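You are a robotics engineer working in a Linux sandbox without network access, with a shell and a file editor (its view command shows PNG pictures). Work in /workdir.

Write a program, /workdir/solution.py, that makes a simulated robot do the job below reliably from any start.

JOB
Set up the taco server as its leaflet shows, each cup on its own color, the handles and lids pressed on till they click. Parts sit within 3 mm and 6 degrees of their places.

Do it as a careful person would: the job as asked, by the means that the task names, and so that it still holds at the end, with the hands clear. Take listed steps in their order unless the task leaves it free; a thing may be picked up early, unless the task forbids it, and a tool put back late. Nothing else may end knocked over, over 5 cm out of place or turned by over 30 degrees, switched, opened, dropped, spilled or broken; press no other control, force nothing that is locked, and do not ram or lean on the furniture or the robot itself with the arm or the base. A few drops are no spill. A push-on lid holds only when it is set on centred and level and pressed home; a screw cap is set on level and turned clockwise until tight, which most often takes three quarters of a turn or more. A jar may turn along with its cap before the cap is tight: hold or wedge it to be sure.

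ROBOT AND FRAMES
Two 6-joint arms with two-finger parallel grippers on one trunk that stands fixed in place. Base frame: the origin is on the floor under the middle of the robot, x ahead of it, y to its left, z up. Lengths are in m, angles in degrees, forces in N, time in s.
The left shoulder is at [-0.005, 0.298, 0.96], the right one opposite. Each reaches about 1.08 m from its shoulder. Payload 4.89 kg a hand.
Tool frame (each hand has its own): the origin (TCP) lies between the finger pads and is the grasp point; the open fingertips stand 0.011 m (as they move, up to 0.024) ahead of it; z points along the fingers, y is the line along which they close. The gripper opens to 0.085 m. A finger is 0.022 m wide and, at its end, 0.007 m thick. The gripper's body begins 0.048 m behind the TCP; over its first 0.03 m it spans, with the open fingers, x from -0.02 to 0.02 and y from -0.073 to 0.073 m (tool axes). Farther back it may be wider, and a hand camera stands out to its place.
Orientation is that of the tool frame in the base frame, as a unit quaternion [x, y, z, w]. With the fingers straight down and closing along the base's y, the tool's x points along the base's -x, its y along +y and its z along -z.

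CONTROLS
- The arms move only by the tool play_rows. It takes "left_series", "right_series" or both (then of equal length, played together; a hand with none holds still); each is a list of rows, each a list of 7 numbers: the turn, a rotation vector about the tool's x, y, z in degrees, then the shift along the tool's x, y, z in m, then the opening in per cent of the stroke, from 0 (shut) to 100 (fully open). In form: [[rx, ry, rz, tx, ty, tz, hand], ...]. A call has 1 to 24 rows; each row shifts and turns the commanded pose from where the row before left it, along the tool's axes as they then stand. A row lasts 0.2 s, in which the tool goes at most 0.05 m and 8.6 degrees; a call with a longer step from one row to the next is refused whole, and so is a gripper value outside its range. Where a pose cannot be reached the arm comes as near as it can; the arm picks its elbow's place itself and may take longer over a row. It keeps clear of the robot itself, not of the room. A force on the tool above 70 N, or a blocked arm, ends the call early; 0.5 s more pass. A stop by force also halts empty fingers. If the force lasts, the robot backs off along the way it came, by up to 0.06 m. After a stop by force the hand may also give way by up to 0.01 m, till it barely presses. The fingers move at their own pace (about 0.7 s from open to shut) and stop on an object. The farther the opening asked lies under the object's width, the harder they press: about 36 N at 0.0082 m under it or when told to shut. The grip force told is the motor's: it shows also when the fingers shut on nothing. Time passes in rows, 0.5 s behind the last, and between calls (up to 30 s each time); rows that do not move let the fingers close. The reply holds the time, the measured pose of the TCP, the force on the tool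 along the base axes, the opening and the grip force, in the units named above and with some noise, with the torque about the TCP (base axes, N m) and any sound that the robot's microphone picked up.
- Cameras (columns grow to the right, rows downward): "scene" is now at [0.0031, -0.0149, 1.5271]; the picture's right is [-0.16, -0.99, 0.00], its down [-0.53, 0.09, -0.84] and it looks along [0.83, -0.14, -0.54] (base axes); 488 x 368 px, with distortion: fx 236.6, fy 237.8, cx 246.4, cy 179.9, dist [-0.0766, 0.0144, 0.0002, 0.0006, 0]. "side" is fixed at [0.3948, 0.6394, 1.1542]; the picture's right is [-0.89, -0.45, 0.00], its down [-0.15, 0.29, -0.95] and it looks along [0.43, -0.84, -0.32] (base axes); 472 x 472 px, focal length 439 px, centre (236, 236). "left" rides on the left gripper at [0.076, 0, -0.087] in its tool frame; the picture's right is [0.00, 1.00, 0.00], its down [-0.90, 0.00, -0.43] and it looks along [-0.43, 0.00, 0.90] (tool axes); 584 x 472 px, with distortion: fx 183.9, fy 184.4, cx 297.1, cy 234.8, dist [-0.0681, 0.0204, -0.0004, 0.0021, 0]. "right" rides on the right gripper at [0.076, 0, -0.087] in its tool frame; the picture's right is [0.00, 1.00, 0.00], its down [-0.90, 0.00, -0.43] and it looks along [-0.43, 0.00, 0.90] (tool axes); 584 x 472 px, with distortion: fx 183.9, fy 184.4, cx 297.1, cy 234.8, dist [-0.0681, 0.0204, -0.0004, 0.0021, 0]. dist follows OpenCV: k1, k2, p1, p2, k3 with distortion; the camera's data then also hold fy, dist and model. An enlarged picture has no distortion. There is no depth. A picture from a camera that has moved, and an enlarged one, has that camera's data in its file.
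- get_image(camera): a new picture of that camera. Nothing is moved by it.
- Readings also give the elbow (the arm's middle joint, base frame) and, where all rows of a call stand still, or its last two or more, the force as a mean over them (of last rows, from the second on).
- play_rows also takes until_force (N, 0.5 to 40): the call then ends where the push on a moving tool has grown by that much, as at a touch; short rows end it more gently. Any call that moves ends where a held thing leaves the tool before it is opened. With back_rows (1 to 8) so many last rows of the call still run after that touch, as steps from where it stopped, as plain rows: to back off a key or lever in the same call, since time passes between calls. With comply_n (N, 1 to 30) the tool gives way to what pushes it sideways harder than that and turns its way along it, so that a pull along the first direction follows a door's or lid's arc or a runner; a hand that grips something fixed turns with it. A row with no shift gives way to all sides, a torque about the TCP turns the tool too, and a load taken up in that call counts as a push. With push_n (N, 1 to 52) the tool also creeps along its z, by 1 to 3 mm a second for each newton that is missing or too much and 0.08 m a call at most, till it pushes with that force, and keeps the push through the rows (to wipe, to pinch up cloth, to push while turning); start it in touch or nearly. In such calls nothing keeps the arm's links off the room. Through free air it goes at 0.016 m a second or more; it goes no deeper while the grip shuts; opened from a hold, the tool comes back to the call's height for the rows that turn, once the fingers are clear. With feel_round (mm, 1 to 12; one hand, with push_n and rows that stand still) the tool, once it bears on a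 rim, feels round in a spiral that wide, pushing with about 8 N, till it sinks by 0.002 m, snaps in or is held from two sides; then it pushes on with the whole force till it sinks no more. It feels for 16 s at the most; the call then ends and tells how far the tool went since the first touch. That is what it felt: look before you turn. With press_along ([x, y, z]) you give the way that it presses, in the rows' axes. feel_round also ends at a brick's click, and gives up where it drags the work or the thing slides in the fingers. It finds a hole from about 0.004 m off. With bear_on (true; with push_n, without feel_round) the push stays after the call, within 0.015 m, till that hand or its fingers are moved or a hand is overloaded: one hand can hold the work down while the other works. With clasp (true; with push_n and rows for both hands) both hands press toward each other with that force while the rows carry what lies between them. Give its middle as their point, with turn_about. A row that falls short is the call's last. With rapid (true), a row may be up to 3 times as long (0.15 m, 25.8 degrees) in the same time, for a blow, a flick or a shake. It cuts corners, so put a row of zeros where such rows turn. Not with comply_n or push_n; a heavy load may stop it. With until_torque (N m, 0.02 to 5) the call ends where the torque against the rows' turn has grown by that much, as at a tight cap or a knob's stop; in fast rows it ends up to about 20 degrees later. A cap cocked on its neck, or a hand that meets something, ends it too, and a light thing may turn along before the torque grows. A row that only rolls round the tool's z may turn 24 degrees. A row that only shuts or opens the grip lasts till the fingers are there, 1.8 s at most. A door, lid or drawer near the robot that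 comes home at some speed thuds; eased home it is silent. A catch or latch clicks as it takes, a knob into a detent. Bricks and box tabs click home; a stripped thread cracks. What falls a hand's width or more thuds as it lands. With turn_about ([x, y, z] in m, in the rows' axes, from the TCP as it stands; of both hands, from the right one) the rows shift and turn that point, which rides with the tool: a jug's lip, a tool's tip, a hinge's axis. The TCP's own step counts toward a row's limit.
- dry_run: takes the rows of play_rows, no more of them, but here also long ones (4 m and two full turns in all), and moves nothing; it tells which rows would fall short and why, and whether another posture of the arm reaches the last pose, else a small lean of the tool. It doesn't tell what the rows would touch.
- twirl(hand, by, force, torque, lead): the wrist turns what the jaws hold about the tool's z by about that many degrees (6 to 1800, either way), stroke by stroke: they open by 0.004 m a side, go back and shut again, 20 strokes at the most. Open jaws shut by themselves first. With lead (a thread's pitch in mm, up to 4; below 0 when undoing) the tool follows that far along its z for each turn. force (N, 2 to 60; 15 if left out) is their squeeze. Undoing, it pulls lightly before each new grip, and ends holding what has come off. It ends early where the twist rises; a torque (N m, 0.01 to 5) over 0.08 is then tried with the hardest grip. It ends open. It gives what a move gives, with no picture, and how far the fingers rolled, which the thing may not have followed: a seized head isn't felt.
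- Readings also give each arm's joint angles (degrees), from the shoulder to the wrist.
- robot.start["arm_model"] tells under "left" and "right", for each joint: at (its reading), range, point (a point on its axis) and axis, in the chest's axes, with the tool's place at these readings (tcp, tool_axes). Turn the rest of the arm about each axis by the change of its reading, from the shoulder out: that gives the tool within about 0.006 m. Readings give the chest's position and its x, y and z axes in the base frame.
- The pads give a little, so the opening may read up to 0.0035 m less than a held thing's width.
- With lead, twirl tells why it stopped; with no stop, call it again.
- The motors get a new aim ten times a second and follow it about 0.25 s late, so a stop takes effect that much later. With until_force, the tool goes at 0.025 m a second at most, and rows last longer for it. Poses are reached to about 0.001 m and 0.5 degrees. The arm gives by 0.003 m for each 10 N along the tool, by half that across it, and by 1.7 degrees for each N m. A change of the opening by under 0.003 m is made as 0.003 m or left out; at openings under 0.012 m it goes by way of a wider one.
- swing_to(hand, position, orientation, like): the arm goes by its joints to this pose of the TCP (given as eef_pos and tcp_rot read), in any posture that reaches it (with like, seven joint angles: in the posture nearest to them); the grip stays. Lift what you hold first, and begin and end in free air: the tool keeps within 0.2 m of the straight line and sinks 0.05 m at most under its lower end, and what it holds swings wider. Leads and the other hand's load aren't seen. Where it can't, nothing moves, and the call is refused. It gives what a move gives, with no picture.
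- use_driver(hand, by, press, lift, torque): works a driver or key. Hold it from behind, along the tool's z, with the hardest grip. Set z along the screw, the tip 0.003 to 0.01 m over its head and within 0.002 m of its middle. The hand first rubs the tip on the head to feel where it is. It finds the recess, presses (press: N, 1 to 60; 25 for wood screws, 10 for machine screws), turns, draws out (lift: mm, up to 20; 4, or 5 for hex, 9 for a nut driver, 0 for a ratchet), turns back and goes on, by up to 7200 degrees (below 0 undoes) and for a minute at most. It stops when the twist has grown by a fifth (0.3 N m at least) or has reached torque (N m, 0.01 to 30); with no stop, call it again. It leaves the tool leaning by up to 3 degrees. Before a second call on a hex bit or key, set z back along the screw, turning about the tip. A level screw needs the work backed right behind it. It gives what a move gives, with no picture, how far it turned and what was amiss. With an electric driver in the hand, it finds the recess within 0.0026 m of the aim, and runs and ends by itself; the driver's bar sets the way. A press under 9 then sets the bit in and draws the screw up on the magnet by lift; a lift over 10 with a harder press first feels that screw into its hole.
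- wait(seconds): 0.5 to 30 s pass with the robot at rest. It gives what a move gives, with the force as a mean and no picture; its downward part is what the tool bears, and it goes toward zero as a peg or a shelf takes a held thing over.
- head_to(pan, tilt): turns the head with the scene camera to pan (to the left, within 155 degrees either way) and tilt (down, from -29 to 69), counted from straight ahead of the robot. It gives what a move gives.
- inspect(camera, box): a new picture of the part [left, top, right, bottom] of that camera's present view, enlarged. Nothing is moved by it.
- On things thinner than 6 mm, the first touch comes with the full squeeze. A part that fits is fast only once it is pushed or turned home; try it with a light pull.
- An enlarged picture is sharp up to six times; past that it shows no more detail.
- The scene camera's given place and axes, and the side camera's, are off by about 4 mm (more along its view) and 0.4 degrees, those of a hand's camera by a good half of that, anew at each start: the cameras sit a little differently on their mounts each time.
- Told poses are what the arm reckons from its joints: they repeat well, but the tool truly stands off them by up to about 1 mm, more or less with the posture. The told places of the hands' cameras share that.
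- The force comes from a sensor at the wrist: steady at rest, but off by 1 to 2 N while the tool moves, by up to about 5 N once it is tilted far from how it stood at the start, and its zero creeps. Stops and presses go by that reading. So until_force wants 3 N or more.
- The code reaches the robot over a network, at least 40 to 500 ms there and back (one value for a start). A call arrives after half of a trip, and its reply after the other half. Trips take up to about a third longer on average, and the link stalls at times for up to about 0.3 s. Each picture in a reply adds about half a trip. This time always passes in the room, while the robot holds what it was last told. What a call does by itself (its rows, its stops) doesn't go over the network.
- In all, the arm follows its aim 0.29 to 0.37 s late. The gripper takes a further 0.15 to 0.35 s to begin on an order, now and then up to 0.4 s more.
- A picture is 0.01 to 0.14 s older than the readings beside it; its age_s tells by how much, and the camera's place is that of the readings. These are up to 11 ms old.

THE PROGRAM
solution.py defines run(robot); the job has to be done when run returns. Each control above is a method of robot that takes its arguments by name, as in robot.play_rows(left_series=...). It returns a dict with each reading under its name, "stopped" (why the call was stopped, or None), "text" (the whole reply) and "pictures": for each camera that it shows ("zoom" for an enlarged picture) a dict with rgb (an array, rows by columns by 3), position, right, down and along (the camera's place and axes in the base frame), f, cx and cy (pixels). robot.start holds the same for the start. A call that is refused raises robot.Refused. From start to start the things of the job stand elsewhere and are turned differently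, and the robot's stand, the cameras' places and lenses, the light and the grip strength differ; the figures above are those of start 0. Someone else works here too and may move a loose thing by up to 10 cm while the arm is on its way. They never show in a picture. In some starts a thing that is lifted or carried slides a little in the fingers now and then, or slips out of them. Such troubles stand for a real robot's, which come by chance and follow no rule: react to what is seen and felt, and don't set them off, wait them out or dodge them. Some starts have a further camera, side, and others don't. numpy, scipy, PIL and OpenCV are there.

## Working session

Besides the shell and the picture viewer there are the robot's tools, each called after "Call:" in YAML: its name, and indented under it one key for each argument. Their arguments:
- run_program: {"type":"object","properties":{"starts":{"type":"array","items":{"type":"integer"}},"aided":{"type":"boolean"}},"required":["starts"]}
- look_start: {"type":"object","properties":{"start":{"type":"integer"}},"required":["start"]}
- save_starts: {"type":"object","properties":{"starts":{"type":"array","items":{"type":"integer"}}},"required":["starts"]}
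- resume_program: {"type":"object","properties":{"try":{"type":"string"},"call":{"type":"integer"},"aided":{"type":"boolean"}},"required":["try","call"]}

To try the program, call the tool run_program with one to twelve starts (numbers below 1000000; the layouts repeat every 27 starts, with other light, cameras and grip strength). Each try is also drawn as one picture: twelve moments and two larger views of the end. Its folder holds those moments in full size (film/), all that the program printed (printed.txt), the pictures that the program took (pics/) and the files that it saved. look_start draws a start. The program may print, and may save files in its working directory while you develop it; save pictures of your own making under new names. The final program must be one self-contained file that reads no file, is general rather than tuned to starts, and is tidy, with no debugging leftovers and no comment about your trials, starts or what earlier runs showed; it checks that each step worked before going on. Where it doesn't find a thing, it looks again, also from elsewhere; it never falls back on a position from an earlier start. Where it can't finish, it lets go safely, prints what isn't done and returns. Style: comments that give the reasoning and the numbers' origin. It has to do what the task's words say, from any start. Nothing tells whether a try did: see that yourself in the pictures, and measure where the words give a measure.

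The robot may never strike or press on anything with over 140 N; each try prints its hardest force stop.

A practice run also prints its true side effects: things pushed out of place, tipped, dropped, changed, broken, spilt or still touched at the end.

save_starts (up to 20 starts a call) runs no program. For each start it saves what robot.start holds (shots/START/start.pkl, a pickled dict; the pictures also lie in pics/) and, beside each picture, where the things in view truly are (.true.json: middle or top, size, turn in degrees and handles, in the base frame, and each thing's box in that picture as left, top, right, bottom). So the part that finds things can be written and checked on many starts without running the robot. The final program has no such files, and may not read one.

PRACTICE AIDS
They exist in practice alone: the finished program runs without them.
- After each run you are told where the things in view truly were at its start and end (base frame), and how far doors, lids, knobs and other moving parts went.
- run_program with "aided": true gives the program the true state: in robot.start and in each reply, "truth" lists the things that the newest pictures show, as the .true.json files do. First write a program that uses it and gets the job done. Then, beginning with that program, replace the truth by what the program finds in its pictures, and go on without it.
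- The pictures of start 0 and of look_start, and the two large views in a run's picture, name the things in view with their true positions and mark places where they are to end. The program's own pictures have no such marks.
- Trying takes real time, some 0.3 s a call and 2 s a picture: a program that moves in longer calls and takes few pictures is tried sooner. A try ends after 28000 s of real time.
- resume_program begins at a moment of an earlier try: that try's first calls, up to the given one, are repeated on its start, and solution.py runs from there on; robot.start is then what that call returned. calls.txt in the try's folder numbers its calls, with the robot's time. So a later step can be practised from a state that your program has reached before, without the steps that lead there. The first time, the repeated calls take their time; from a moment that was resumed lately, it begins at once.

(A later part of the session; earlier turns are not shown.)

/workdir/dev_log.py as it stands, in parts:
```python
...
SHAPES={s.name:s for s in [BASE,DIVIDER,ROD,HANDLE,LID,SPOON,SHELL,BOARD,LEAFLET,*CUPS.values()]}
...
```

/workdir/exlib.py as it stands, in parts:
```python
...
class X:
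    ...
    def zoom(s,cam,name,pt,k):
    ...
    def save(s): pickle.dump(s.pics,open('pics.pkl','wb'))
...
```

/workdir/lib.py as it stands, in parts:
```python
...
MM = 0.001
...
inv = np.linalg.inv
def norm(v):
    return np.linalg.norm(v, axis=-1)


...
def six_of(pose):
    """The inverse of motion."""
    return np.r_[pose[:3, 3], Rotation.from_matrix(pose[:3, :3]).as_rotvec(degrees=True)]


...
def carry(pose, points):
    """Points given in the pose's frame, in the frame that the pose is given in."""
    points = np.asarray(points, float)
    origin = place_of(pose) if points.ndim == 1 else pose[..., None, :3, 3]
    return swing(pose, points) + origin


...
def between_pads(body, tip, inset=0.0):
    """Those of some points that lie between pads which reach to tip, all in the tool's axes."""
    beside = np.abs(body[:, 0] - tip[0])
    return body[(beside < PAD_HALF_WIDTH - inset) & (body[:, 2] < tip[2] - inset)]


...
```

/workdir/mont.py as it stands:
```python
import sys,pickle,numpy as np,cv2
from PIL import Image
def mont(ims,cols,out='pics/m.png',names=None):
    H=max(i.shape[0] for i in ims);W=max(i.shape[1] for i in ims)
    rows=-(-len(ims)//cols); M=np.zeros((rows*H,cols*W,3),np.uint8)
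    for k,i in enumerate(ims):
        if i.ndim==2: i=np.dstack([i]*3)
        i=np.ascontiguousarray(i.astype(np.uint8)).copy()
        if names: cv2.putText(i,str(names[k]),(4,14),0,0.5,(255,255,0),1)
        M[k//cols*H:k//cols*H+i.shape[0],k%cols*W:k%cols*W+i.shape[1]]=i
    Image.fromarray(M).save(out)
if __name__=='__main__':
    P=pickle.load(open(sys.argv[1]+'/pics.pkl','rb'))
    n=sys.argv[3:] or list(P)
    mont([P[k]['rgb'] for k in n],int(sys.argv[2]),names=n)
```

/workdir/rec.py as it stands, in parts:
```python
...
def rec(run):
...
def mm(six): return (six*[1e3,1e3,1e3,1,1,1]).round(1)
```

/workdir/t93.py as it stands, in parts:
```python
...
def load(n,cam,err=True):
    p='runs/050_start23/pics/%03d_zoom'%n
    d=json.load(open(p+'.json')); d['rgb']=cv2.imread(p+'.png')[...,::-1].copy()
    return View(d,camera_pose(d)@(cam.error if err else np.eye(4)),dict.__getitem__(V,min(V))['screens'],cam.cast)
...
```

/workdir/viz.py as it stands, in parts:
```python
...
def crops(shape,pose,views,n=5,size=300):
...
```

```bash
cd /workdir && cat src/c_vision.py; cat rec.py; cat t81.py; cat slides.py | head -40
```

```text
# --------------------------------------------------------------------------
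# Pictures, and fitting wire models to them
# --------------------------------------------------------------------------

def camera_pose(picture):
    pose = frame(picture['position'], picture['right'], picture['down'], picture['along'])
    return motion(six_of(pose))


def ray_share(eye, points, pose, boxes, margin=0.0):
    """At what share of the way from the eye to each point does the sight meet one of the boxes?"""
    back = inv(pose)
    eye = carry(back, eye)
    rays = (carry(back, points) - eye)[:, None] + 1e-12
    boxes = np.asarray(boxes)
    near, far = (boxes[:, 0] - margin - eye) / rays, (boxes[:, 1] + margin - eye) / rays
    enter, leave = np.minimum(near, far).max(-1), np.maximum(near, far).min(-1)
    return np.where((0 < enter) & (enter < leave), enter, np.inf).min(-1)


class View:
    """An enlarged picture (it has no distortion) and its camera's pose."""

    DIRECTIONS = 16
    BLOCK = 5  # pixels

    def __init__(self, picture, pose, screens, cast):
        self.rgb, self.cast = np.asarray(picture['rgb'], np.float32), cast
        self.f = picture['f']
        # Array indices count from the first pixel's middle, cx and cy from its corner.
        self.centre = np.array([picture['cx'], picture['cy']]) - 0.5
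        self.size = np.array(self.rgb.shape[1::-1])
        self.pose = pose
        self.screens = list(screens)  # (pose, boxes) of the robot's own parts
        self.explained = np.zeros(self.size[::-1], np.uint8)  # marks the edges of known parts
        self.unblock()

    @property
    def eye(self):
        return place_of(self.pose)

    def pixels(self, points):
        return self.flatten(carry(inv(self.pose), points))

    def flatten(self, local):
        return self.centre + self.f * local[..., :2] / np.maximum(local[..., 2:], 1e-6)

    def contains(self, pixels):
        return ((pixels > 2) & (pixels < self.size - 3)).all(-1)

    def index(self, pixels):
        whole = np.rint(np.clip(pixels, 0, self.size - 1)).astype(int)
        return whole[..., 1], whole[..., 0]

    def hides(self, points, screens=()):
        shares = [ray_share(self.eye, points, *screen, 1 * MM) for screen in self.screens]
        shares += [ray_share(self.eye, points, *screen, -0.5 * MM) for screen in screens]
        return np.min(shares, 0, initial=np.inf) < 1

    def block(self, screens, margin=0.0):
        """Note boxes that block the sight, for the quick test of many points."""
        rows, columns = [(np.arange(count) + 0.5) * self.BLOCK for count in self.depth.shape]
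        flat = (lattice(rows, columns)[:, ::-1] - self.centre) / self.f
        ahead = carry(self.pose, np.c_[flat, np.ones(len(flat))])
        for pose, boxes in screens:
            pixels = self.pixels(carry(pose, corners_of(boxes)))
            if (pixels.max(0) > 0).all() and (pixels.min(0) < self.size).all():
                depth = ray_share(self.eye, ahead, pose, boxes, margin)
                self.depth = np.minimum(self.depth, depth.reshape(self.depth.shape))

    def unblock(self):
        self.depth = np.full(self.size[::-1] // self.BLOCK + 1, np.inf)  # of what blocks the sight
        self.block(self.screens, 2 * MM)

    def explain(self, shape, pose):
        """Leave a known part's edges out of the search for other parts."""
        local = inv(self.pose) @ pose
        points, _, facing = outline(shape.wire, local)
        along = 5 * MM * swing(local, shape.wire[:, 3:6])  # about as far as the next sample
        shown = facing & self.contains(self.flatten(points))
        ends = np.stack([points - along, points + along], 1)[shown]
        cv2.polylines(self.explained, np.rint(self.flatten(ends)).astype(np.int32), False, 1, 3)

    def spot(self, local):
        """Which points, given in the camera's frame, are in sight, and their array indices."""
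        pixels = self.flatten(local)
        rows, columns = self.index(pixels)
        free = local[..., 2] < self.depth[rows // self.BLOCK, columns // self.BLOCK] + 3 * MM
        return self.contains(pixels) & free, (rows, columns)

    @cached_property
    def slopes(self):
        """The colour gradient across and down the picture, in levels a pixel."""
        smooth = cv2.GaussianBlur(self.rgb, (0, 0), 0.7)
        return [cv2.Sobel(smooth, cv2.CV_32F, *order) / 8 for order in ((1, 0), (0, 1))]

    @cached_property
    def least_edge(self):
        """The gradient that stands out from this picture's grain and from the wood's figure."""
        grain = np.median(np.hypot(*map(norm, self.slopes))[::3, ::3])
        return max(2.2 * grain, 0.03 * np.median(self.rgb[::3, ::3].max(-1)))

    @cached_property
    def edge_distance(self):
        """For each direction of the gradient, every pixel's distance from such an edge."""
        across, down = self.slopes
        edges = cv2.Canny((16 * across).astype(np.int16), (16 * down).astype(np.int16),
                          10 * self.least_edge, 18 * self.least_edge, L2gradient=True) > 0
        strength = np.hypot(norm(across), norm(down))
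        edges &= (strength > 0.4 * ndimage.maximum_filter(strength, 5)) & (self.explained == 0)
        angle = 0.5 * np.arctan2(2 * dot(across, down), dot(across, across) - dot(down, down))
        angle += np.pi * (across.sum(-1) * np.cos(angle) + down.sum(-1) * np.sin(angle) < 0)
        sector = 2 * np.pi / self.DIRECTIONS
        maps = []
        for k in range(self.DIRECTIONS):
            others = np.ones(edges.shape, np.uint8)
            others[edges] = np.cos(angle[edges] - k * sector) < np.cos(sector)
            maps.append(cv2.distanceTransform(others, cv2.DIST_L2, 3).clip(0, 255).astype(np.uint8))
        return np.array(maps)

    @cached_property
    def colours(self):
        """Masks of the kit's colours, wide enough to hold in light and shade."""
        smooth = cv2.GaussianBlur(self.rgb, (0, 0), 1.0) + 4
        glare = (smooth[..., :2] > (250, 240)).all(-1)  # pale things that face the lamp burn out
        red, green, blue = (smooth / self.cast).transpose(2, 0, 1)
        value = np.maximum(np.maximum(red, green), blue)
        warmth = (red - blue) / (red + blue)
        table = (warmth < -0.09) & (blue > green) & (green > red)
        level = np.median(value[table]) if table.mean() > 0.03 else np.median(value)
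        table &= value > 0.45 * level
        black = (value < 0.75 * level) & (np.abs(warmth) < 0.2) & (green < 0.56 * (red + blue))
        return {
            'table': table,
            'not table': ~table,
            'black': black,
            'not black': ~black,
            'grey': black | ((value < 1.35 * level) & (np.abs(warmth) < 0.07)),
            'white': (red > 0.7 * level) & (np.abs(warmth) < 0.13),
            'steel': np.abs(warmth) < 0.1,
            'red': (red > 1.6 * green) & (green - blue < 0.3 * (red - green)),
            'green': (green > 0.95 * red) & (green > 1.25 * blue),
            'wood': glare | ((warmth > 0.04) & (green > blue)
                             & (green > 0.62 * red) & (green < 1.05 * red)),
            'corn': glare | ((warmth > 0.2) & (green > 0.55 * red)
                             & (green - blue > 0.7 * (red - green))),
        }

    def edges_near(self, pixels, normals, darker, reach):
        """Search along each normal. Gives the offsets of edges, and how sure each is (0 to 1)."""
        steps = np.arange(-reach - 1, reach + 2)
        grid = (pixels[:, None] + steps[:, None] * normals[:, None]).astype(np.float32)
        across, down = [cv2.remap(slope, grid, None, cv2.INTER_CUBIC) for slope in self.slopes]
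        cos, sin = normals.T[..., None, None]
        along = across * cos + down * sin
        strength, askew = norm(along), norm(down * cos - across * sin)
        # Sharpening leaves weak echoes beside a strong edge.
        rival = ndimage.maximum_filter1d(strength, 7, axis=1) + 1e-6
        # A shadow's rim is a broad slope: only what rises above its surroundings counts.
        sharp = np.maximum(strength - 1.5 * ndimage.grey_opening(strength, (1, 9)), 0)
        sure = sharp ** 4 / (sharp ** 4 + self.least_edge ** 4)
        sure *= np.minimum(2 * strength / rival, 1) ** 2 * (askew < 0.6 * strength)
        sure *= along.sum(-1) * darker[:, None] <= 0
        before, here, after = strength[:, :-2], strength[:, 1:-1], strength[:, 2:]
        peak = (here > before) & (here >= after)
        between = 0.5 * (after - before) / np.maximum(2 * here - before - after, 1e-6)
        return steps[1:-1] + between * peak, sure[:, 1:-1] * peak


def outline(wire, local):
    """A wire model as a camera sees it, for its pose (or poses) in the camera's frame.

    Gives the edge points, the normals of the planes through the eye that touch
    the part there, and whether each sample faces the camera.
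    """
    centre, tangent = carry(local, wire[:, :3]), swing(local, wire[:, 3:6])
    side = np.cross(tangent, unit(centre))
    faces = sum(dot(swing(local, wire[:, i:i + 3]), centre) <= 0 for i in (6, 9))
    facing = np.where(wire[:, 13], faces == wire[:, 13], faces > 0) & (norm(side) > 0.3)
    side = unit(side)
    return centre + wire[:, 12:13] * side, side, facing


class Trace:
    """The edges that one view shows near a wire model at a given pose."""

    def __init__(self, shape, pose, view, reach, screens=()):
        local = inv(view.pose) @ pose
        points, side, shown = outline(shape.wire, local)
        pixels = view.flatten(points)
        shown &= view.contains(pixels)
        world = carry(view.pose, points)
        shown &= ~view.hides(world, screens)
        for place, boxes in shape.blinds:
            shown &= ray_share(view.eye, world, pose @ place, boxes) > 1
        self.view, self.shown = view, shown
        self.points = carry(inv(local), points[shown])
        self.pixels, self.normals = pixels[shown], unit(side[shown, :2])
        self.scale = view.f / max(carry(local, shape.middle)[2], 0.05)  # pixels a metre
        self.offsets = self.sure = np.zeros((0, 1))
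        if shown.any():
            self.offsets, self.sure = view.edges_near(
                self.pixels, self.normals, shape.wire[shown, 14], int(reach * self.scale) + 3)

    def displacement(self, pose):
        """How far each sample moves along its normal, in pixels, with the part at pose."""
        return dot(self.view.pixels(carry(pose, self.points)) - self.pixels, self.normals)

    def pull(self, now, blur):
        """The edge that draws each sample, its weight, and how well the sample sits on it.

        An edge counts less the farther off it lies; blur (m) sets how fast.
        """
        spread = max(blur * self.scale, 0.8)
        votes = self.sure * np.exp(-0.5 * ((self.offsets - now[:, None]) / spread) ** 2)
        total = votes.sum(1)
        goal = (votes * self.offsets).sum(1) / np.maximum(total, 1e-9)
        return goal, np.sqrt(total / (total + 0.25)) / spread, votes.max(1)


class Fit:
    """A wire model's pose, fitted to the edges in some views.

    slack holds six tolerances (three shifts, three turns) about the expected pose,
    along the given axes; a tiny one keeps that motion out of the fit. The edges
    draw the model first from afar (reach), then only from close by.
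    """

    FINE = 0.4 * MM

    def __init__(self, shape, pose, views, slack, axes=None, reach=3 * MM, screens=(),
                 expected=None):
        expected = pose if expected is None else expected
        pivot = shift(carry(expected, shape.middle)) if axes is None else axes
        rest, slack = inv(pivot) @ expected, np.asarray(slack, float)
        six = six_of(inv(pivot) @ pose @ inv(rest))
        probes = np.vstack([np.zeros(6), np.diag([1e-5] * 3 + [1e-2] * 3)])
        for blur in [*np.geomspace(reach, self.FINE, 4), self.FINE]:
            traces = [Trace(shape, pose, view, 2.5 * blur, screens) for view in views]
            for _ in range(4):
                # Neighbouring samples err alike, so the expectation weighs three times.
                rows, gaps = [np.diag(3 / slack)], [-3 * six / slack]
                poses = pivot @ motion(six + probes) @ rest
                for trace in traces:
                    moved = trace.displacement(poses)
                    goal, weight, _ = trace.pull(moved[0], blur)
                    rows.append((moved[1:] - moved[0]).T / probes.sum(0) * weight[:, None])
                    gaps.append((goal - moved[0]) * weight)
                six = six + np.linalg.lstsq(np.vstack(rows), np.concatenate(gaps), rcond=None)[0]
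            pose = pivot @ motion(six) @ rest
        self.shape, self.pose, self.traces = shape, pose, traces
        self.hits = [trace.pull(trace.displacement(pose), 1.5 * self.FINE)[2] for trace in traces]
        self.seen = sum(map(len, self.hits))
        # The share of the visible samples that lie on an edge; a handful proves nothing.
        self.score = sum(map(np.sum, self.hits)) / max(self.seen, 20)


def mount_error(views, base):
    """How a hand's camera truly sits, from its views of the base in several postures.

    Only the true mount puts the base at one and the same place in all of them.
    Gives the correction to the camera's told pose, and the base's pose.
    """
    fits = [Fit(BASE, base, [view], [0.01] * 3 + [2] * 3, reach=5 * MM) for view in views]
    fits = [fit for fit in fits if fit.score > 0.5]
    if len(fits) < len(views) - 1:
        raise Setback('the base is not clear in the pictures')
    pulls = [fit.traces[0].pull(fit.traces[0].displacement(fit.pose), Fit.FINE) for fit in fits]

    def misfit(values):
        error, pose = motion(values[:6]), base @ motion(values[6:])
        gaps = [values[:6] / ([3 * MM] * 3 + [0.3] * 3), pose[2, :2] / 2e-4]
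        for fit, (goal, weight, _) in zip(fits, pulls):
            told = fit.traces[0].view.pose
            seen = told @ inv(told @ error) @ pose
            gaps.append((fit.traces[0].displacement(seen) - goal) * weight / 3)
        return np.concatenate(gaps)

    values = least_squares(misfit, np.zeros(12), x_scale=([MM] * 3 + [0.2] * 3) * 2).x
    return motion(values[:6]), base @ motion(values[6:])


import pickle,glob,sys
exec(open('/workdir/lib.py').read()); exec(open('/workdir/viz.py').read()); exec(open('/workdir/dev_log.py').read())
from mont import mont
np.set_printoptions(precision=2,suppress=True,linewidth=200)
class Lazy(dict):
    def __getitem__(s,n):
        d=dict.__getitem__(s,n); v=View(dict(d,rgb=cv2.imdecode(d['png'],1)),d['pose'],d['screens'],d['cast'] if 'cast' in d else s.casts.get(d['cam'],np.float32(1))); v.n,v.cam,v.tool,v.truth=d['n'],d['cam'],d['tool'],d['truth']; return v
def rec(run):
    import os
    files=sorted(glob.glob(f'/workdir/runs/{run}/views*.pkl'))
    if files:
        V=Lazy(); V.casts={}; sp='/workdir/shots/%s/start.pkl'%run.split('start')[1]
        if os.path.exists(sp):
            class R_: start=pickle.load(open(sp,'rb'))
            r=Rig(R_); V.casts={c.name:c.cast for c in (r.head,r.arms[0].camera,r.arms[1].camera)}
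        for f in files:
            f=open(f,'rb')
            while f.peek(1): d=pickle.load(f); V[d['n']]=d
        return V,pickle.load(open(f'/workdir/runs/{run}/rec.pkl','rb'))['fits']
    D=pickle.load(open(f'/workdir/runs/{run}/rec.pkl','rb')); V={}
    for d in D['views']:
        v=View(d,d['pose'],d['screens']); v.n,v.cam,v.tool,v.truth=d['n'],d['cam'],d['tool'],d['truth']; V[v.n]=v
    return V,D['fits']
def state(run,name='survey.pkl',robot=None):
    s=undump(f'/workdir/runs/{run}/{name}',robot)
    for p in s.room.parts: p.skin=skin(p.shape)
    if not hasattr(s.room,'low'): s.room.low=s.room.top&False
    for a in s.rig.arms: a.aim=getattr(a,'aim',a.pose)
    r=s.room; r.stand=getattr(r,"stand",r.top&False)
    for p in r.parts: p.astray=getattr(p,"astray",False); p.berths=getattr(p,"berths",[]); p.trail=getattr(p,"trail",0*Z)
    if not hasattr(r,'front'):
        c=r.cells[r.top]; r.strange=r.top&False; r.roof=np.zeros(r.top.shape)
        n=-r.walls[1][1]; r.put_front(c[np.argmin(c@n)]+FRONT_FIX*n,n)
        r.front=r.front@shift(carry(inv(r.front),r.base.middle)*Y)
        r.strange=ndimage.binary_opening(r.top&~r.bare&~r.low&(r.distance_from(r.parts)>0.06),iterations=4)&(r.cells[...,1]>r.base.middle[1]+.4)
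    if hasattr(s,'survey'): s.survey.missed=getattr(s.survey,'missed',set())
    for st in getattr(s,'steps',()):
        for q in st: q.failed_grips=getattr(q,'failed_grips',[])
    return s
FRONT_FIX=.008
def mm(six): return (six*[1e3,1e3,1e3,1,1,1]).round(1)
# t81.py RUN names from to: truth changes
import pickle,glob,sys
last={}
for f in sorted(glob.glob('runs/%s/views*.pkl'%sys.argv[1])):
    with open(f,'rb') as h:
        while 1:
            try: v=pickle.load(h)
            except EOFError: break
            if v['truth'] and int(sys.argv[3])<=v['n']<=int(sys.argv[4]):
                s=[]
                for t in v['truth']:
                    if t['name'].startswith(tuple(sys.argv[2].split(','))):
                        k=[k for k in t if 'middle' in k or 'cent' in k][0]; key=(t['name'][:5],tuple(round(x,3) for x in t[k]))
                        if not any(a[0]==key[0] and max(abs(p-q) for p,q in zip(a[1],key[1]))<.0015 for a in last): s.append(key)
                        last[key]=1
                if s: print(v['n'],s)
from rec import *
for run in sys.argv[1:]:
    F=pickle.load(open(f'/workdir/runs/{run}/rec.pkl','rb'))['fits']; fs=[f for f in F if f['by']=='best_fit<sight']
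    for a,b in zip(fs[::2],fs[1::2]):
        if b['score']>a['score']+.09 or a['score']<.45: print(run,a['n'],a['shape'],'%.2f %.2f'%(a['score'],b['score']),mm(six_of(inv(a['axes'])@b['pose']@inv(a['start'])@a['axes'])))
```

```bash
cd /workdir && grep -n "def best_fit" -A22 src/d_search.py; grep -n "def home_in" -B16 -A22 src/d_search.py; cat viz.py | head -30; ls -d runs/04[3-9]* runs/05* | while read d; do [ -f $d/rec.pkl ] && echo -n "${d#runs/} "; done
```

```text
68:def best_fit(shape, pose, views, spread, slack, screens, axes=None, lead=0.12):
69-    """Fit a part at the expected pose and, in case it has shifted, at the best match near it.
70-
71-    The latter always gains a little by chance, so its score has to have a lead.
72-    """
73-    for view in views:
74-        view.unblock()
75-        view.block(screens)
76-    expected = Fit(shape, pose, views, slack, axes, 1.5 * MM, screens)
77-    found = home_in(shape, pose[None], views, spread, axes)
78-    if shape.round_about is not None:  # no picture tells its turn about its own axis
79-        axis = np.eye(3)[shape.round_about]
80-        found = moved_to(turn_onto(swing(pose, axis), swing(found, axis)) @ pose, place_of(found))
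81-    shifted = Fit(shape, found, views, np.maximum(spread, slack), axes, 1.5 * MM, screens, pose)
82-    return shifted if shifted.score > expected.score + lead else expected
83-
84-
85-def slid_home(shape, pose, views):
86-    """A long part's sides match wherever it lies along them: find where its ends match too."""
87-    length = np.eye(3)[np.argmax(np.diff(shape.bounds, axis=0)[0, :2])]
88-    poses = pose @ shift(span(0.5 * shape.radius, 0.5 * MM)[:, None] * length)
89-    return poses[np.argmax(edge_match(shape, poses, views, 1 * MM, len(shape.wire)))]
90-
35-        if not near.any():
36-            continue
37-        points, side, facing = outline(wire, inv(view.pose) @ poses[near])
38-        shown, index = view.spot(points)
39-        shown &= facing
40-        sector = np.rint(heading(side) / 360 * View.DIRECTIONS).astype(int)
41-        rising, falling = [view.edge_distance[((sector + k) % View.DIRECTIONS, *index)]
42-                           for k in (0, View.DIRECTIONS // 2)]
43-        distance = np.minimum(np.where(wire[:, 14] > 0, 255, rising),
44-                              np.where(wire[:, 14] < 0, 255, falling))
45-        spread = np.maximum(tolerance * view.f / np.maximum(points[..., 2], 0.01), 1)
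46-        hits[near] += (shown * np.exp(-0.5 * (distance / spread) ** 2)).sum(-1)
47-        seen[near] += np.maximum(shown.sum(-1), 0.2 * samples)  # hiding the part bears out nothing
48-    return hits / (seen + 0.2 * samples)
49-
50-
51:def home_in(shape, poses, views, spread, axes=None, tries=400):
52-    """The best match near some poses, by ever narrower scatters round the best so far.
53-
54-    spread holds six widths (three shifts, three turns) along the given axes.
55-    """
56-    chance = np.random.default_rng(0)
57-    axes = shift(carry(poses[0], shape.middle)) if axes is None else axes
58-    spread = np.asarray(spread, float)
59-    width = max(spread[:3].max(), np.radians(spread[3:].max()) * shape.radius)
60-    for share in (1, 0.6, 0.35, 0.2):
61-        scatter = axes @ motion(chance.normal(size=(tries, 6)) * spread * share) @ inv(axes)
62-        poses = np.concatenate([poses, scatter @ poses[chance.integers(len(poses), size=tries)]])
63-        match = edge_match(shape, poses, views, max(0.5 * width * share, 0.8 * MM))
64-        poses = poses[np.argsort(-match)[:tries // 40]]
65-    return poses[0]
66-
67-
68-def best_fit(shape, pose, views, spread, slack, screens, axes=None, lead=0.12):
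69-    """Fit a part at the expected pose and, in case it has shifted, at the best match near it.
70-
71-    The latter always gains a little by chance, so its score has to have a lead.
72-    """
73-    for view in views:
def overlay(view,fits,k=1):
    im=cv2.resize(view.rgb.astype(np.uint8),None,fx=k,fy=k,interpolation=cv2.INTER_CUBIC)
    for fit in fits:
        for tr,h in zip(fit.traces,fit.hits):
            if tr.view is view:
                for p,q in zip((view.pixels(carry(fit.pose,tr.points))+0.5)*k-0.5,h):
                    cv2.circle(im,(int(p[0]*16),int(p[1]*16)),16,(0,255,0) if q>0.5 else (255,0,255),-1,cv2.LINE_AA,4)
    return im
def room_map(room,k=2):
    im=np.zeros(room.top.shape+(3,),np.uint8); im[room.top]=60; im[room.bare]=(0,0,160)
    def put(p,c):
        i=np.rint((p[:,0]-room.GRID_X[0])/CELL).astype(int).clip(0,im.shape[0]-1); j=np.rint((p[:,1]-room.GRID_Y[0])/CELL).astype(int).clip(0,im.shape[1]-1); im[i,j]=c
    c=room.clutter[np.argsort(room.clutter[:,2])]; h=(c[:,2]-room.height)/.08; put(c,np.c_[h*0+1,h.clip(0,1),(h-1).clip(0,1)]*255)
    for p in room.parts: put(p.cloud(),(0,255,0))
    return cv2.resize(np.ascontiguousarray(im[60:260,80:440][::-1,::-1]),None,fx=k,fy=k,interpolation=cv2.INTER_NEAREST)
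def crops(shape,pose,views,n=5,size=300):
    c=carry(pose,shape.middle); out=[]
    near=[v for v in views if v.contains(v.pixels(c))]
    for v in near[-n:]:
        tr=Trace(shape,pose,v,2*MM); h=tr.pull(np.zeros(len(tr.points)),.6*MM)[2]
        k=size/(2.8*shape.radius*tr.scale); p=v.pixels(c)
        M=np.array([[k,0,size/2-k*p[0]],[0,k,size/2-k*p[1]]])
        im=cv2.warpAffine(v.rgb.astype(np.uint8),M,(size,size),flags=cv2.INTER_CUBIC)
        for q,a in zip(tr.pixels@M[:,:2].T+M[:,2],h): cv2.circle(im,(int(q[0]*16),int(q[1]*16)),14,(0,255,0) if a>.5 else (255,0,255),-1,cv2.LINE_AA,4)
        cv2.putText(im,'%.2f c%.2f'%(h.mean() if len(h) else 0,colour_match(shape,pose[None],[v])[0]),(3,size-5),0,.45,(255,255,0))
        out.append(im)
    return out+[np.zeros((size,size,3),np.uint8)]*(n-len(out))
043_start99 044_start95 045_start95 046_start95 047_start163 047_start165 047_start167 047_start169 047_start171 047_start173 048_start174 048_start175 048_start176 048_start177 048_start178 048_start196 049_start179 049_start180 049_start181 049_start189 049_start190 049_start191 051_start23 053_start22 053_start25 053_start26 053_start47 053_start48 053_start50 054_start192 054_start193 054_start194 054_start195 054_start197 054_start198 055_start199 055_start200 055_start209 055_start211 055_start213 055_start215 057_start313 057_start320 
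```

```bash
cd /workdir && cat > t97.py <<'E'
# for every sight: score of nominal and shifted fit, and how deep each lies between the pads
from rec import *
import os
for d in sorted(glob.glob('runs/04[3-9]*')+glob.glob('runs/05*')):
    if not os.path.exists(d+'/rec.pkl'): continue
    F=pickle.load(open(d+'/rec.pkl','rb'))['fits']; fs=[f for f in F if f['by']=='best_fit<sight']
    for a,b in zip(fs[::2],fs[1::2]):
        if a['shape']!=sys.argv[1]: continue
        sh=SHAPES[a['shape']]; o=[]
        for f in (a,b):
            p=between_pads(carry(inv(f['axes'])@f['pose'],sh.body),6*MM*Z); o.append('%.1f'%(np.ptp(p[:,1])*1e3) if len(p) else '-')
        six=mm(six_of(inv(a['pose'])@b['pose']))
        if norm(six[:3])>1.5: print(d[5:],a['n'],'%.2f %.2f'%(a['score'],b['score']),six[[0,2,4]],*o)
E
python3 t97.py "tie rod" | grep -v 057_start313 | tail -50
```

```text
047_start167 127 0.53 0.60 [-0.2  1.9 -0.7] 6.0 6.0
048_start177 126 0.53 0.59 [-0.3  1.9 -0.8] 6.0 6.0
049_start180 296 0.72 0.64 [ 1.5 -7.4 -0.1] 6.0 -
051_start23 128 0.64 0.70 [ 1.5 -6.3 -0.6] 6.0 -
054_start193 214 0.37 0.67 [-1.4  1.6  2.1] 6.0 6.0
055_start199 127 0.58 0.61 [-0.3  1.7 -0.7] 6.0 5.9
055_start200 127 0.70 0.72 [ 0.3  1.5 -0.7] 6.0 6.0
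055_start213 129 0.62 0.68 [-0.4  1.8 -0.6] 6.0 7.1
057_start320 134 0.56 0.68 [ 1.5 -6.2 -0.2] 6.0 -
```

```bash
cd /workdir && cat > t98.py <<'E'
from rec import *
rows=[]
for arg in sys.argv[1:]:
    run,n=arg.split(':'); V,F=rec(run)
    fs=[f for f in F if f['by']=='best_fit<sight' and f['n']==int(n)]
    row=[]
    for f in fs:
        vs=[]
        for k,p in f['views']: v=V[k]; v.pose=p; vs.append(v)
        row+=crops(SHAPES[f['shape']],f['pose'],vs,2,420)
    rows.append(np.hstack(row))
cv2.imwrite('/tmp/o.png',np.vstack(rows)[...,::-1])
E
python3 t98.py 057_start313:159 057_start320:134; for s in divider handle lid spoon shell "red cup"; do echo $s; python3 t97.py "$s" | awk '$4>$3+0.02' | tail -22; done
```

```text
divider
049_start180 96 0.44 0.68 [-0.1 -0.5 -0. ] 6.1 6.1
049_start180 199 0.54 0.66 [-0.1  2.1  0. ] 6.1 6.0
049_start189 57 0.66 0.69 [-0.   1.5  0. ] 6.0 6.0
049_start190 56 0.60 0.67 [-0.1  1.9  0. ] 6.1 6.1
049_start190 91 0.63 0.67 [0.  1.4 0. ] 6.1 6.1
049_start190 108 0.64 0.70 [ 0.1 -2.   0. ] 6.1 6.1
049_start191 56 0.58 0.63 [-0.   1.6  0. ] 6.1 6.1
053_start22 75 0.58 0.65 [-0.1  2.   0. ] 6.1 6.1
053_start47 98 0.66 0.69 [ 0.1  2.  -0. ] 6.0 6.1
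053_start47 118 0.59 0.64 [ 0.1  1.6 -0. ] 6.1 6.1
053_start48 57 0.66 0.70 [-0.   1.9  0. ] 6.0 6.1
053_start48 108 0.62 0.70 [-0.  -1.2 -0. ] 6.0 6.0
054_start192 56 0.62 0.66 [ 0.   1.5 -0. ] 6.1 6.1
054_start193 75 0.68 0.75 [-0.   1.5  0. ] 6.1 6.1
054_start195 62 0.52 0.65 [ 0.1 -2.1 -0. ] 6.0 6.0
054_start195 97 0.29 0.65 [  0.3 -11.7   0. ] 6.1 6.0
054_start195 100 0.56 0.59 [ 0.1 -0.1 -0. ] 6.0 6.1
055_start213 92 0.62 0.70 [-0.1  2.   0. ] 6.0 6.0
055_start213 110 0.68 0.74 [-0.1  1.6  0. ] 6.0 6.0
057_start313 75 0.60 0.63 [-0.1  1.5  0. ] 6.1 6.1
057_start320 57 0.60 0.65 [-0.   1.7 -0. ] 6.1 6.1
057_start320 75 0.55 0.58 [0.  1.6 0. ] 6.1 6.1
handle
047_start163 152 0.46 0.72 [ 0.5 -5.4 -2.5] 9.8 9.9
047_start167 173 0.51 0.68 [0.2 3.3 0.1] 9.8 10.0
047_start171 153 0.67 0.73 [ 0.3 -1.7 -0.2] 9.8 9.9
047_start171 185 0.78 0.82 [-0.1 -1.9  0.7] 73.8 73.8
048_start175 337 0.65 0.80 [-1.2 -1.2  1.6] 9.8 9.8
048_start196 185 0.62 0.73 [ 0.2 -2.   0.5] 73.8 73.8
049_start179 159 0.62 0.71 [ 1.9 -0.9 -2.4] 73.8 73.8
049_start179 165 0.10 0.38 [-4.9 -0.8 -1.2] 73.8 73.9
049_start189 193 0.76 0.80 [ 0.2 -2.6  0.5] 73.8 73.8
049_start191 185 0.76 0.83 [ 0.4 -1.7  0.1] 73.8 73.8
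054_start195 168 0.64 0.71 [ 0.3 -1.  -0.2] 9.8 9.8
055_start209 182 0.54 0.65 [ 0.4 -1.6  0.6] 73.8 73.9
055_start215 186 0.74 0.81 [ 0.3 -2.7  0.4] 73.8 73.8
057_start313 546 0.58 0.66 [-0.9 -1.6  2.7] 73.8 73.8
057_start320 160 0.72 0.77 [ 0.2 -1.3 -0.2] 9.8 9.8
lid
spoon
048_start175 537 0.17 0.49 [ 5.2  0.1 -4.2] 4.5 4.5
048_start175 540 0.20 0.53 [ 4.8 -1.4 -4.1] 4.5 4.5
048_start175 644 0.35 0.54 [ 3.1 -1.7 -0.5] 7.9 6.9
048_start175 647 0.43 0.51 [-1.4  2.4  0.1] 6.9 7.9
048_start175 661 0.72 0.87 [ 0.8 -2.7 -0.7] 4.4 4.4
054_start197 368 0.85 0.90 [-0.2 -5.   0.1] 4.4 4.4
055_start209 317 0.59 0.67 [ 1.  -3.9 -0.9] 4.5 4.5
055_start209 334 0.38 0.59 [ 1.7  0.3 -0.4] 4.5 4.5
055_start209 351 0.68 0.71 [-0.1 -1.8  0.3] 4.5 4.5
shell
053_start26 441 0.61 0.64 [-0.  -0.3  0. ] 35.5 35.5
053_start47 427 0.58 0.61 [ 0.1 -1.5  0. ] 35.5 35.5
054_start197 433 0.67 0.76 [ 0.1 -1.6 -0. ] 35.5 35.5
055_start215 438 0.62 0.66 [ 0.1 -1.2 -0. ] 35.5 35.5
red cup
```

View /tmp/o.png

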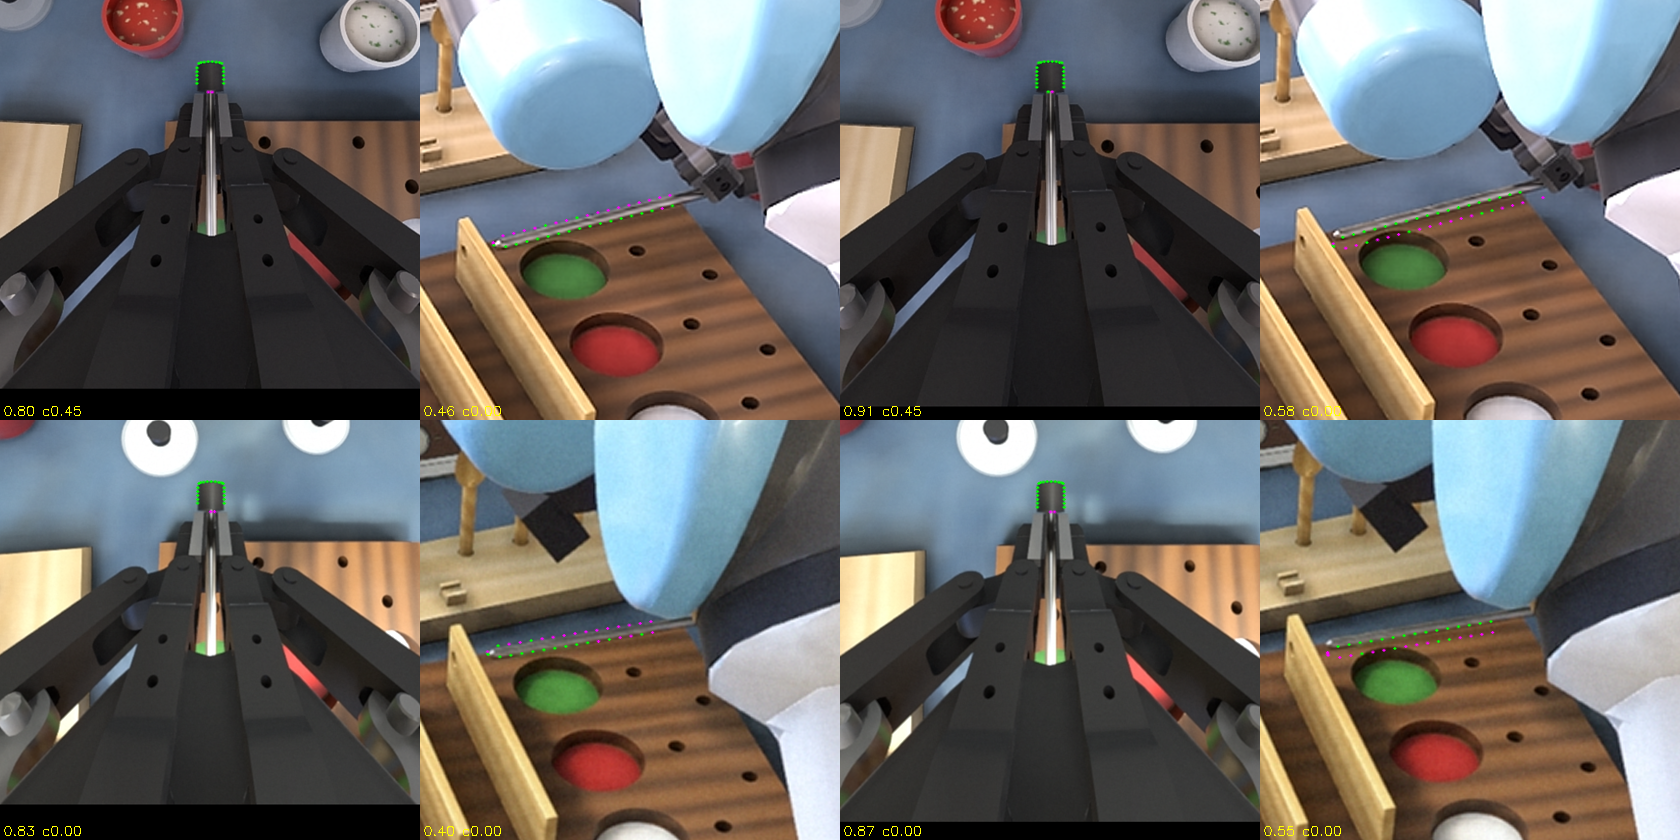

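```bash
cd /workdir && grep -n "" runs/056_start313/calls.txt | sed -n '150,330p' | cut -c1-60 | awk '{printf "%s | ", $0} END{print ""}' | cut -c1-2500; head -3 runs/056_start313/calls.txt; cat > t99.py <<'E'
import glob,json,sys,numpy as np
from PIL import Image, ImageDraw
d='runs/'+sys.argv[1]; a,b=int(sys.argv[2]),int(sys.argv[3])
fs=[f for f in sorted(glob.glob(d+'/pics/*zoom.png')) if a<=int(f.split('/')[-1].split('_')[0])<=b]
fs=[f for f in fs if json.load(open(f[:-3]+'json'))['position'][2]<1.3][::int(sys.argv[4])]
W,H=200,160; M=Image.new('RGB',(W*9,H*((len(fs)+8)//9)))
for i,f in enumerate(fs):
    im=Image.open(f).resize((W,H)); ImageDraw.Draw(im).text((2,2),f.split('/')[-1][:3],fill=(255,0,0)); M.paste(im,(W*(i%9),H*(i//9)))
M.save('/tmp/o.png')
E
python3 t99.py 056_start313 190 390 2
```

```text
150:150 306.7 s play_rows | 151:151 306.8 s inspect | 152:152 307.0 s inspect | 153:153 308.7 s play_rows | 154:154 310.8 s play_rows | 155:155 312.2 s play_rows | 156:156 314.2 s play_rows | 157:157 314.2 s inspect | 158:158 314.4 s inspect | 159:159 317.7 s play_rows | 160:160 319.5 s play_rows | 161:161 321.8 s play_rows | 162:162 324.2 s play_rows | 163:163 325.9 s play_rows | 164:164 339.9 s play_rows | 165:165 340.0 s inspect | 166:166 341.8 s play_rows | 167:167 344.8 s play_rows | 168:168 346.3 s play_rows | 169:169 348.1 s play_rows | 170:170 353.9 s play_rows | 171:171 355.5 s play_rows | 172:172 358.2 s play_rows | 173:173 360.0 s play_rows | 174:174 362.1 s play_rows | 175:175 367.9 s play_rows | 176:176 369.6 s play_rows | 177:177 369.7 s inspect | 178:178 371.5 s play_rows | 179:179 374.4 s play_rows | 180:180 376.0 s play_rows | 181:181 377.7 s play_rows | 182:182 382.7 s play_rows | 183:183 384.2 s play_rows | 184:184 385.6 s play_rows | 185:185 387.8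 s play_rows | 186:186 392.4 s play_rows | 187:187 392.4 s inspect | 188:188 395.3 s play_rows | 189:189 395.4 s inspect | 190:190 397.9 s play_rows | 191:191 397.9 s inspect | 192:192 400.4 s play_rows | 193:193 400.5 s inspect | 194:194 402.9 s play_rows | 195:195 403.0 s inspect | 196:196 403.2 s inspect | 197:197 413.1 s play_rows | 198:198 413.2 s inspect | 199:199 416.1 s play_rows | 200:200 416.1 s inspect | 201:201 419.0 s play_rows | 202:202 419.1 s inspect | 203:203 419.3 s inspect | 204:204 422.1 s play_rows | 205:205 422.2 s inspect | 206:206 422.4 s inspect | 207:207 428.6 s play_rows | 208:208 428.7 s inspect | 209:209 432.4 s play_rows | 210:210 432.5 s inspect | 211:211 435.4 s play_rows | 212:212 435.5 s inspect | 213:213 437.9 s play_rows | 214:214 438.0 s inspect | 215:215 440.5 s play_rows | 216:216 440.8 s inspect | 217:217 443.3 s play_rows | 218:218 443.4 s inspect | 219:219 443.6 s inspect | 220:220 454.7 s play_rows | 221:221 454.8 s inspect | 222:222 457.7 s play_rows | 223:223 457.8 s inspect | 224:224 460.6 s play_rows | 225:225 460.7 s inspect | 226:226 460.9 s inspect | 227:227 463.6 s play_rows | 228:228 463.7 s inspect | 229:229 463.9 s inspect | 230:230 471.5 s play_rows | 231:231 473.5 s play_rows | 232:232 473.6 s inspect | 233:233 479.4 s play_rows | 234:234 480.6 s play_rows | 235:235 480.7 s inspect | 236:236 483.5 s play_rows | 237:237 483.6 s inspect | 238:238 486.1 s play_rows | 239:239 486.2 s inspect | 240:240 488.6 s play_rows | 241:241 488.7 s inspec
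1 3.2 s play_rows
2 4.9 s play_rows
3 6.0 s head_to
```

View /tmp/o.png

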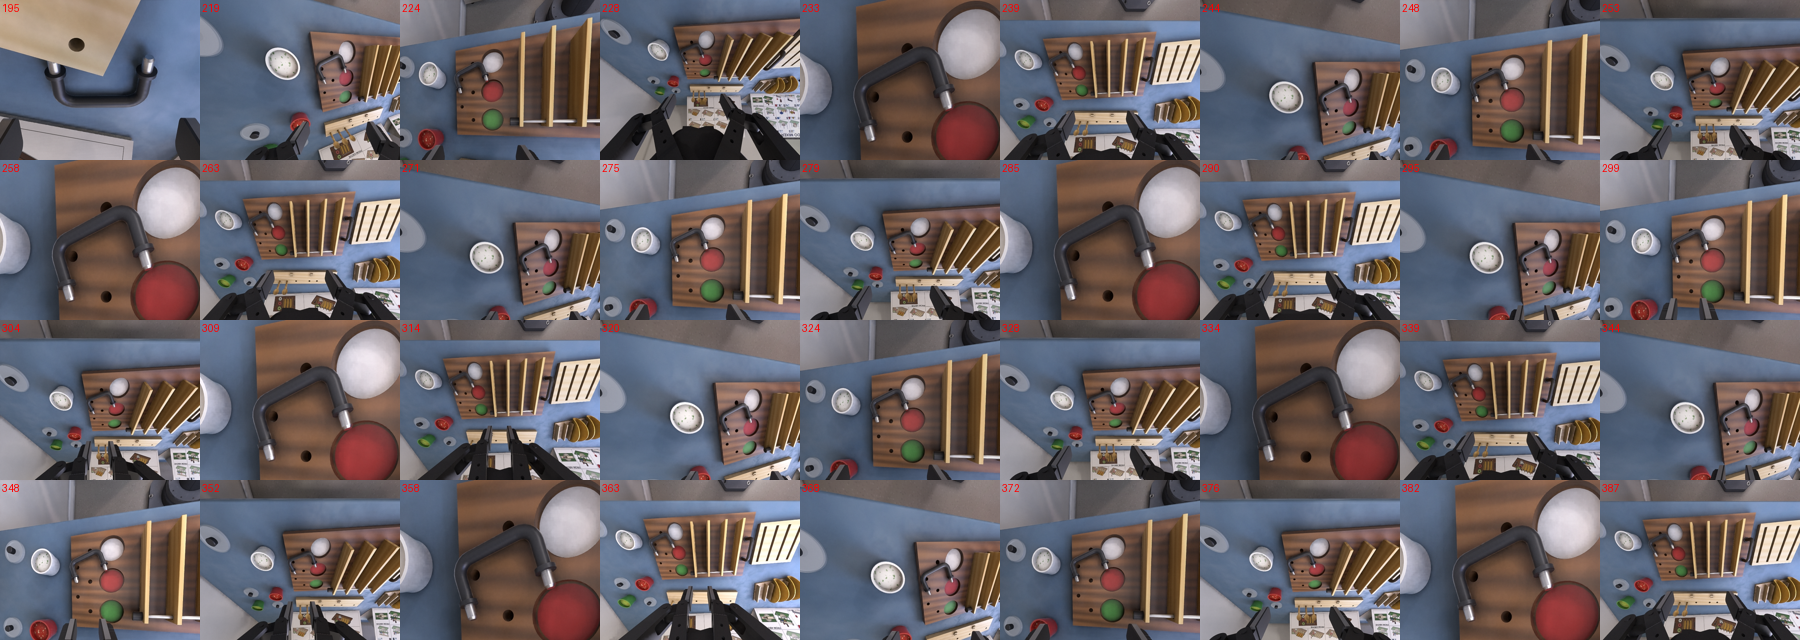

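```bash
cd /workdir && grep -l "pics" t9*.py; cat t94.py | head -40; grep -n "def clearance" -A22 src/f_room.py; grep -n "def obstacles" -A14 src/f_room.py; grep -h "needs another grip" -B6 runs/04[3-9]*/log.txt runs/05*/log.txt | grep -E "^>>|look|^!!" | sed 's/best_fit<//; s/  */ /g' | cut -c1-120 | tail -60
```

```text
t91.py
t93.py
t99.py
from rec import *
import os,re
D={}
for d in sorted(glob.glob('runs/0[3-5]*')):
    n=int(d.split('start')[1]); js=sorted(glob.glob(d+'/job*.pkl'),key=lambda f:int(re.findall(r'job(\d+)',f)[0]))
    if int(d[5:8])<36 or not js or int(re.findall(r'job(\d+)',js[0])[0])>60: continue
    v=pickle.load(open(d+'/views000.pkl','rb')); job=state(d[5:],os.path.basename(js[0]))
    v['pose']=v['pose']@job.rig.head.error; v['exp']=[p.pose for p in job.room.parts if p.shape is LEAFLET]; v['height']=job.room.height; v['base']=job.room.base.pose; D[n]=v
pickle.dump(D,open('wide.pkl','wb')); print(len(D))
202:    def clearance(self, pose, opening, cloud, enough, load=None):
203-        """The gap round the hand (and its load: a shape and its pose in the hand), up to enough."""
204-        bodies = [(pose, hand_boxes(opening))]
205-        if load:
206-            bodies.append((pose @ load[1], np.array(load[0].solids)))
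207-        corners = np.vstack([carry(at, corners_of(boxes)) for at, boxes in bodies])
208-        local = carry(inv(self.base.pose), corners)
209-        over_base = local[(np.abs(local[:, :2]) < BASE.bounds[1, :2]).all(1), 2]
210-        local = carry(inv(self.front), corners)
211-        over_table = local[local[:, 0] > -2 * MM, 2]
212-        heights = np.r_[over_base, over_table] + 1.5 * MM  # the fingertips may graze these tops
213-        return min([*(gap_to(cloud, *body, enough) for body in bodies), *heights])
214-
215-    def raised(self, arm, pose, height):
216-        """The pose lifted to that height, and drawn toward the shoulder if it has to be."""
217-        pose = shift(Z * max(0.0, height - pose[2, 3])) @ pose
218-        inward = unit((arm.root - place_of(pose)) * (1, 1, 0))
219-        poses = shift(np.arange(0, 0.1, 0.005)[:, None] * inward) @ pose
220-        return poses[np.argmax(self.allows(arm, poses))]
221-
222-    def passable(self, arm, path):
223-        """Can the arm follow these poses without its wrist running into a stop?"""
224-        return (self.allows(arm, path, mind_other=True, leeway=5 * MM).all()
172:    def obstacles(self, but=None):
173-        """Points, each with a radius, on all that stands on the table and along its front edge."""
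174-        apart = [but, *[arm.held for arm in self.rig.arms]]
175-        edge = carry(self.front, lattice([0], span(0.8, CELL), [-CELL]))
176-        return np.vstack([self.clutter, np.c_[edge, np.zeros(len(edge))],
177-                          *[part.cloud() for part in self.parts if part not in apart]])
178-
179-    def screens(self, but=None):
180-        """The boxes that may hide a part. What sits in the base also hides its hole's rim."""
181-        rim = np.array([[-1], [1]]) * 2 * MM * (but is self.base)
182-        return [(part.pose, part.shape.solids + rim * (-0.2 if part.shape is DIVIDER else 1))
183-                for part in self.parts if part is not but]
184-
185-    def allows(self, arm, poses, mind_other=False, leeway=0.0):
186-        """Which tool poses does the arm reach, clear of the room (and of the other arm)?"""
 fit shell free_fit<close_look 0.34 [108, 95, 107, 97] [-0. 0.1 -0. 2.8 -0. -1.7]
>> shell tilt 80 at [ 0.745 -0.598 0.753] edge(r w54 t22>22 c144) 22s
 fit shell look 0.84 [67] [-0. 0.1 -0.4 -0. 0. -0. ]
 fit shell look 0.88 [66] [-0.3 0.2 -0.4 -0.3 0.6 -1.3]
!! Trying again: the shell needs another grip.
>> lid tilt 0 at [ 0.895 -0.666 0.75 ] seat(r w18 t0>0 c0) 1s
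 fit lid look 0.89 [55] [-0.6 -0.6 -0.1 0. 0. -0. ]
 fit lid look 0.89 [55] [-0.7 -0.6 -0. 0. 0. -0. ]
!! Trying again: the lid needs another grip.
>> tie rod tilt 1 at [ 0.909 -0.341 0.767] seat(r w6 t36>36 c44) 0s
 fit tie rod look 0.70 [54] [-0.5 -0.2 -0.1 -0. 0. 0.2]
 fit tie rod look 0.70 [55] [-0.6 0.1 -0. 0. 0. -1.4]
!! Trying again: the tie rod needs another grip.
>> tie rod tilt 22 at [ 0.891 -0.302 0.765] seat(r w6 t14>7 c25) 0s
 fit tie rod look 0.55 [70] [-0.1 0.2 -0. -0. 0.1 -0.1]
 fit tie rod look 0.54 [70] [-0.2 0.2 0. -0. 0.1 -0.1]
!! Trying again: the tie rod needs another grip.
>> tie rod tilt 4 at [ 0.907 -0.336 0.767] table(r w16 t0>4 c133) 23s
 fit tie rod look 0.71 [70] [-0.3 0.1 -0. 0. -0. 0.1]
 fit tie rod look 0.70 [70] [-0.3 0.2 -0. 0. 0. 0.2]
!! Trying again: the tie rod needs another grip.
>> tie rod tilt 1 at [ 0.907 -0.391 0.766] seat(r w6 t36>36 c45) 0s
 fit tie rod look 0.79 [55] [-0.3 0.5 -0.1 0. 0. -0.1]
 fit tie rod look 0.79 [53] [-0.4 0.5 -0.1 0. 0. -0.3]
!! Trying again: the tie rod needs another grip.
```

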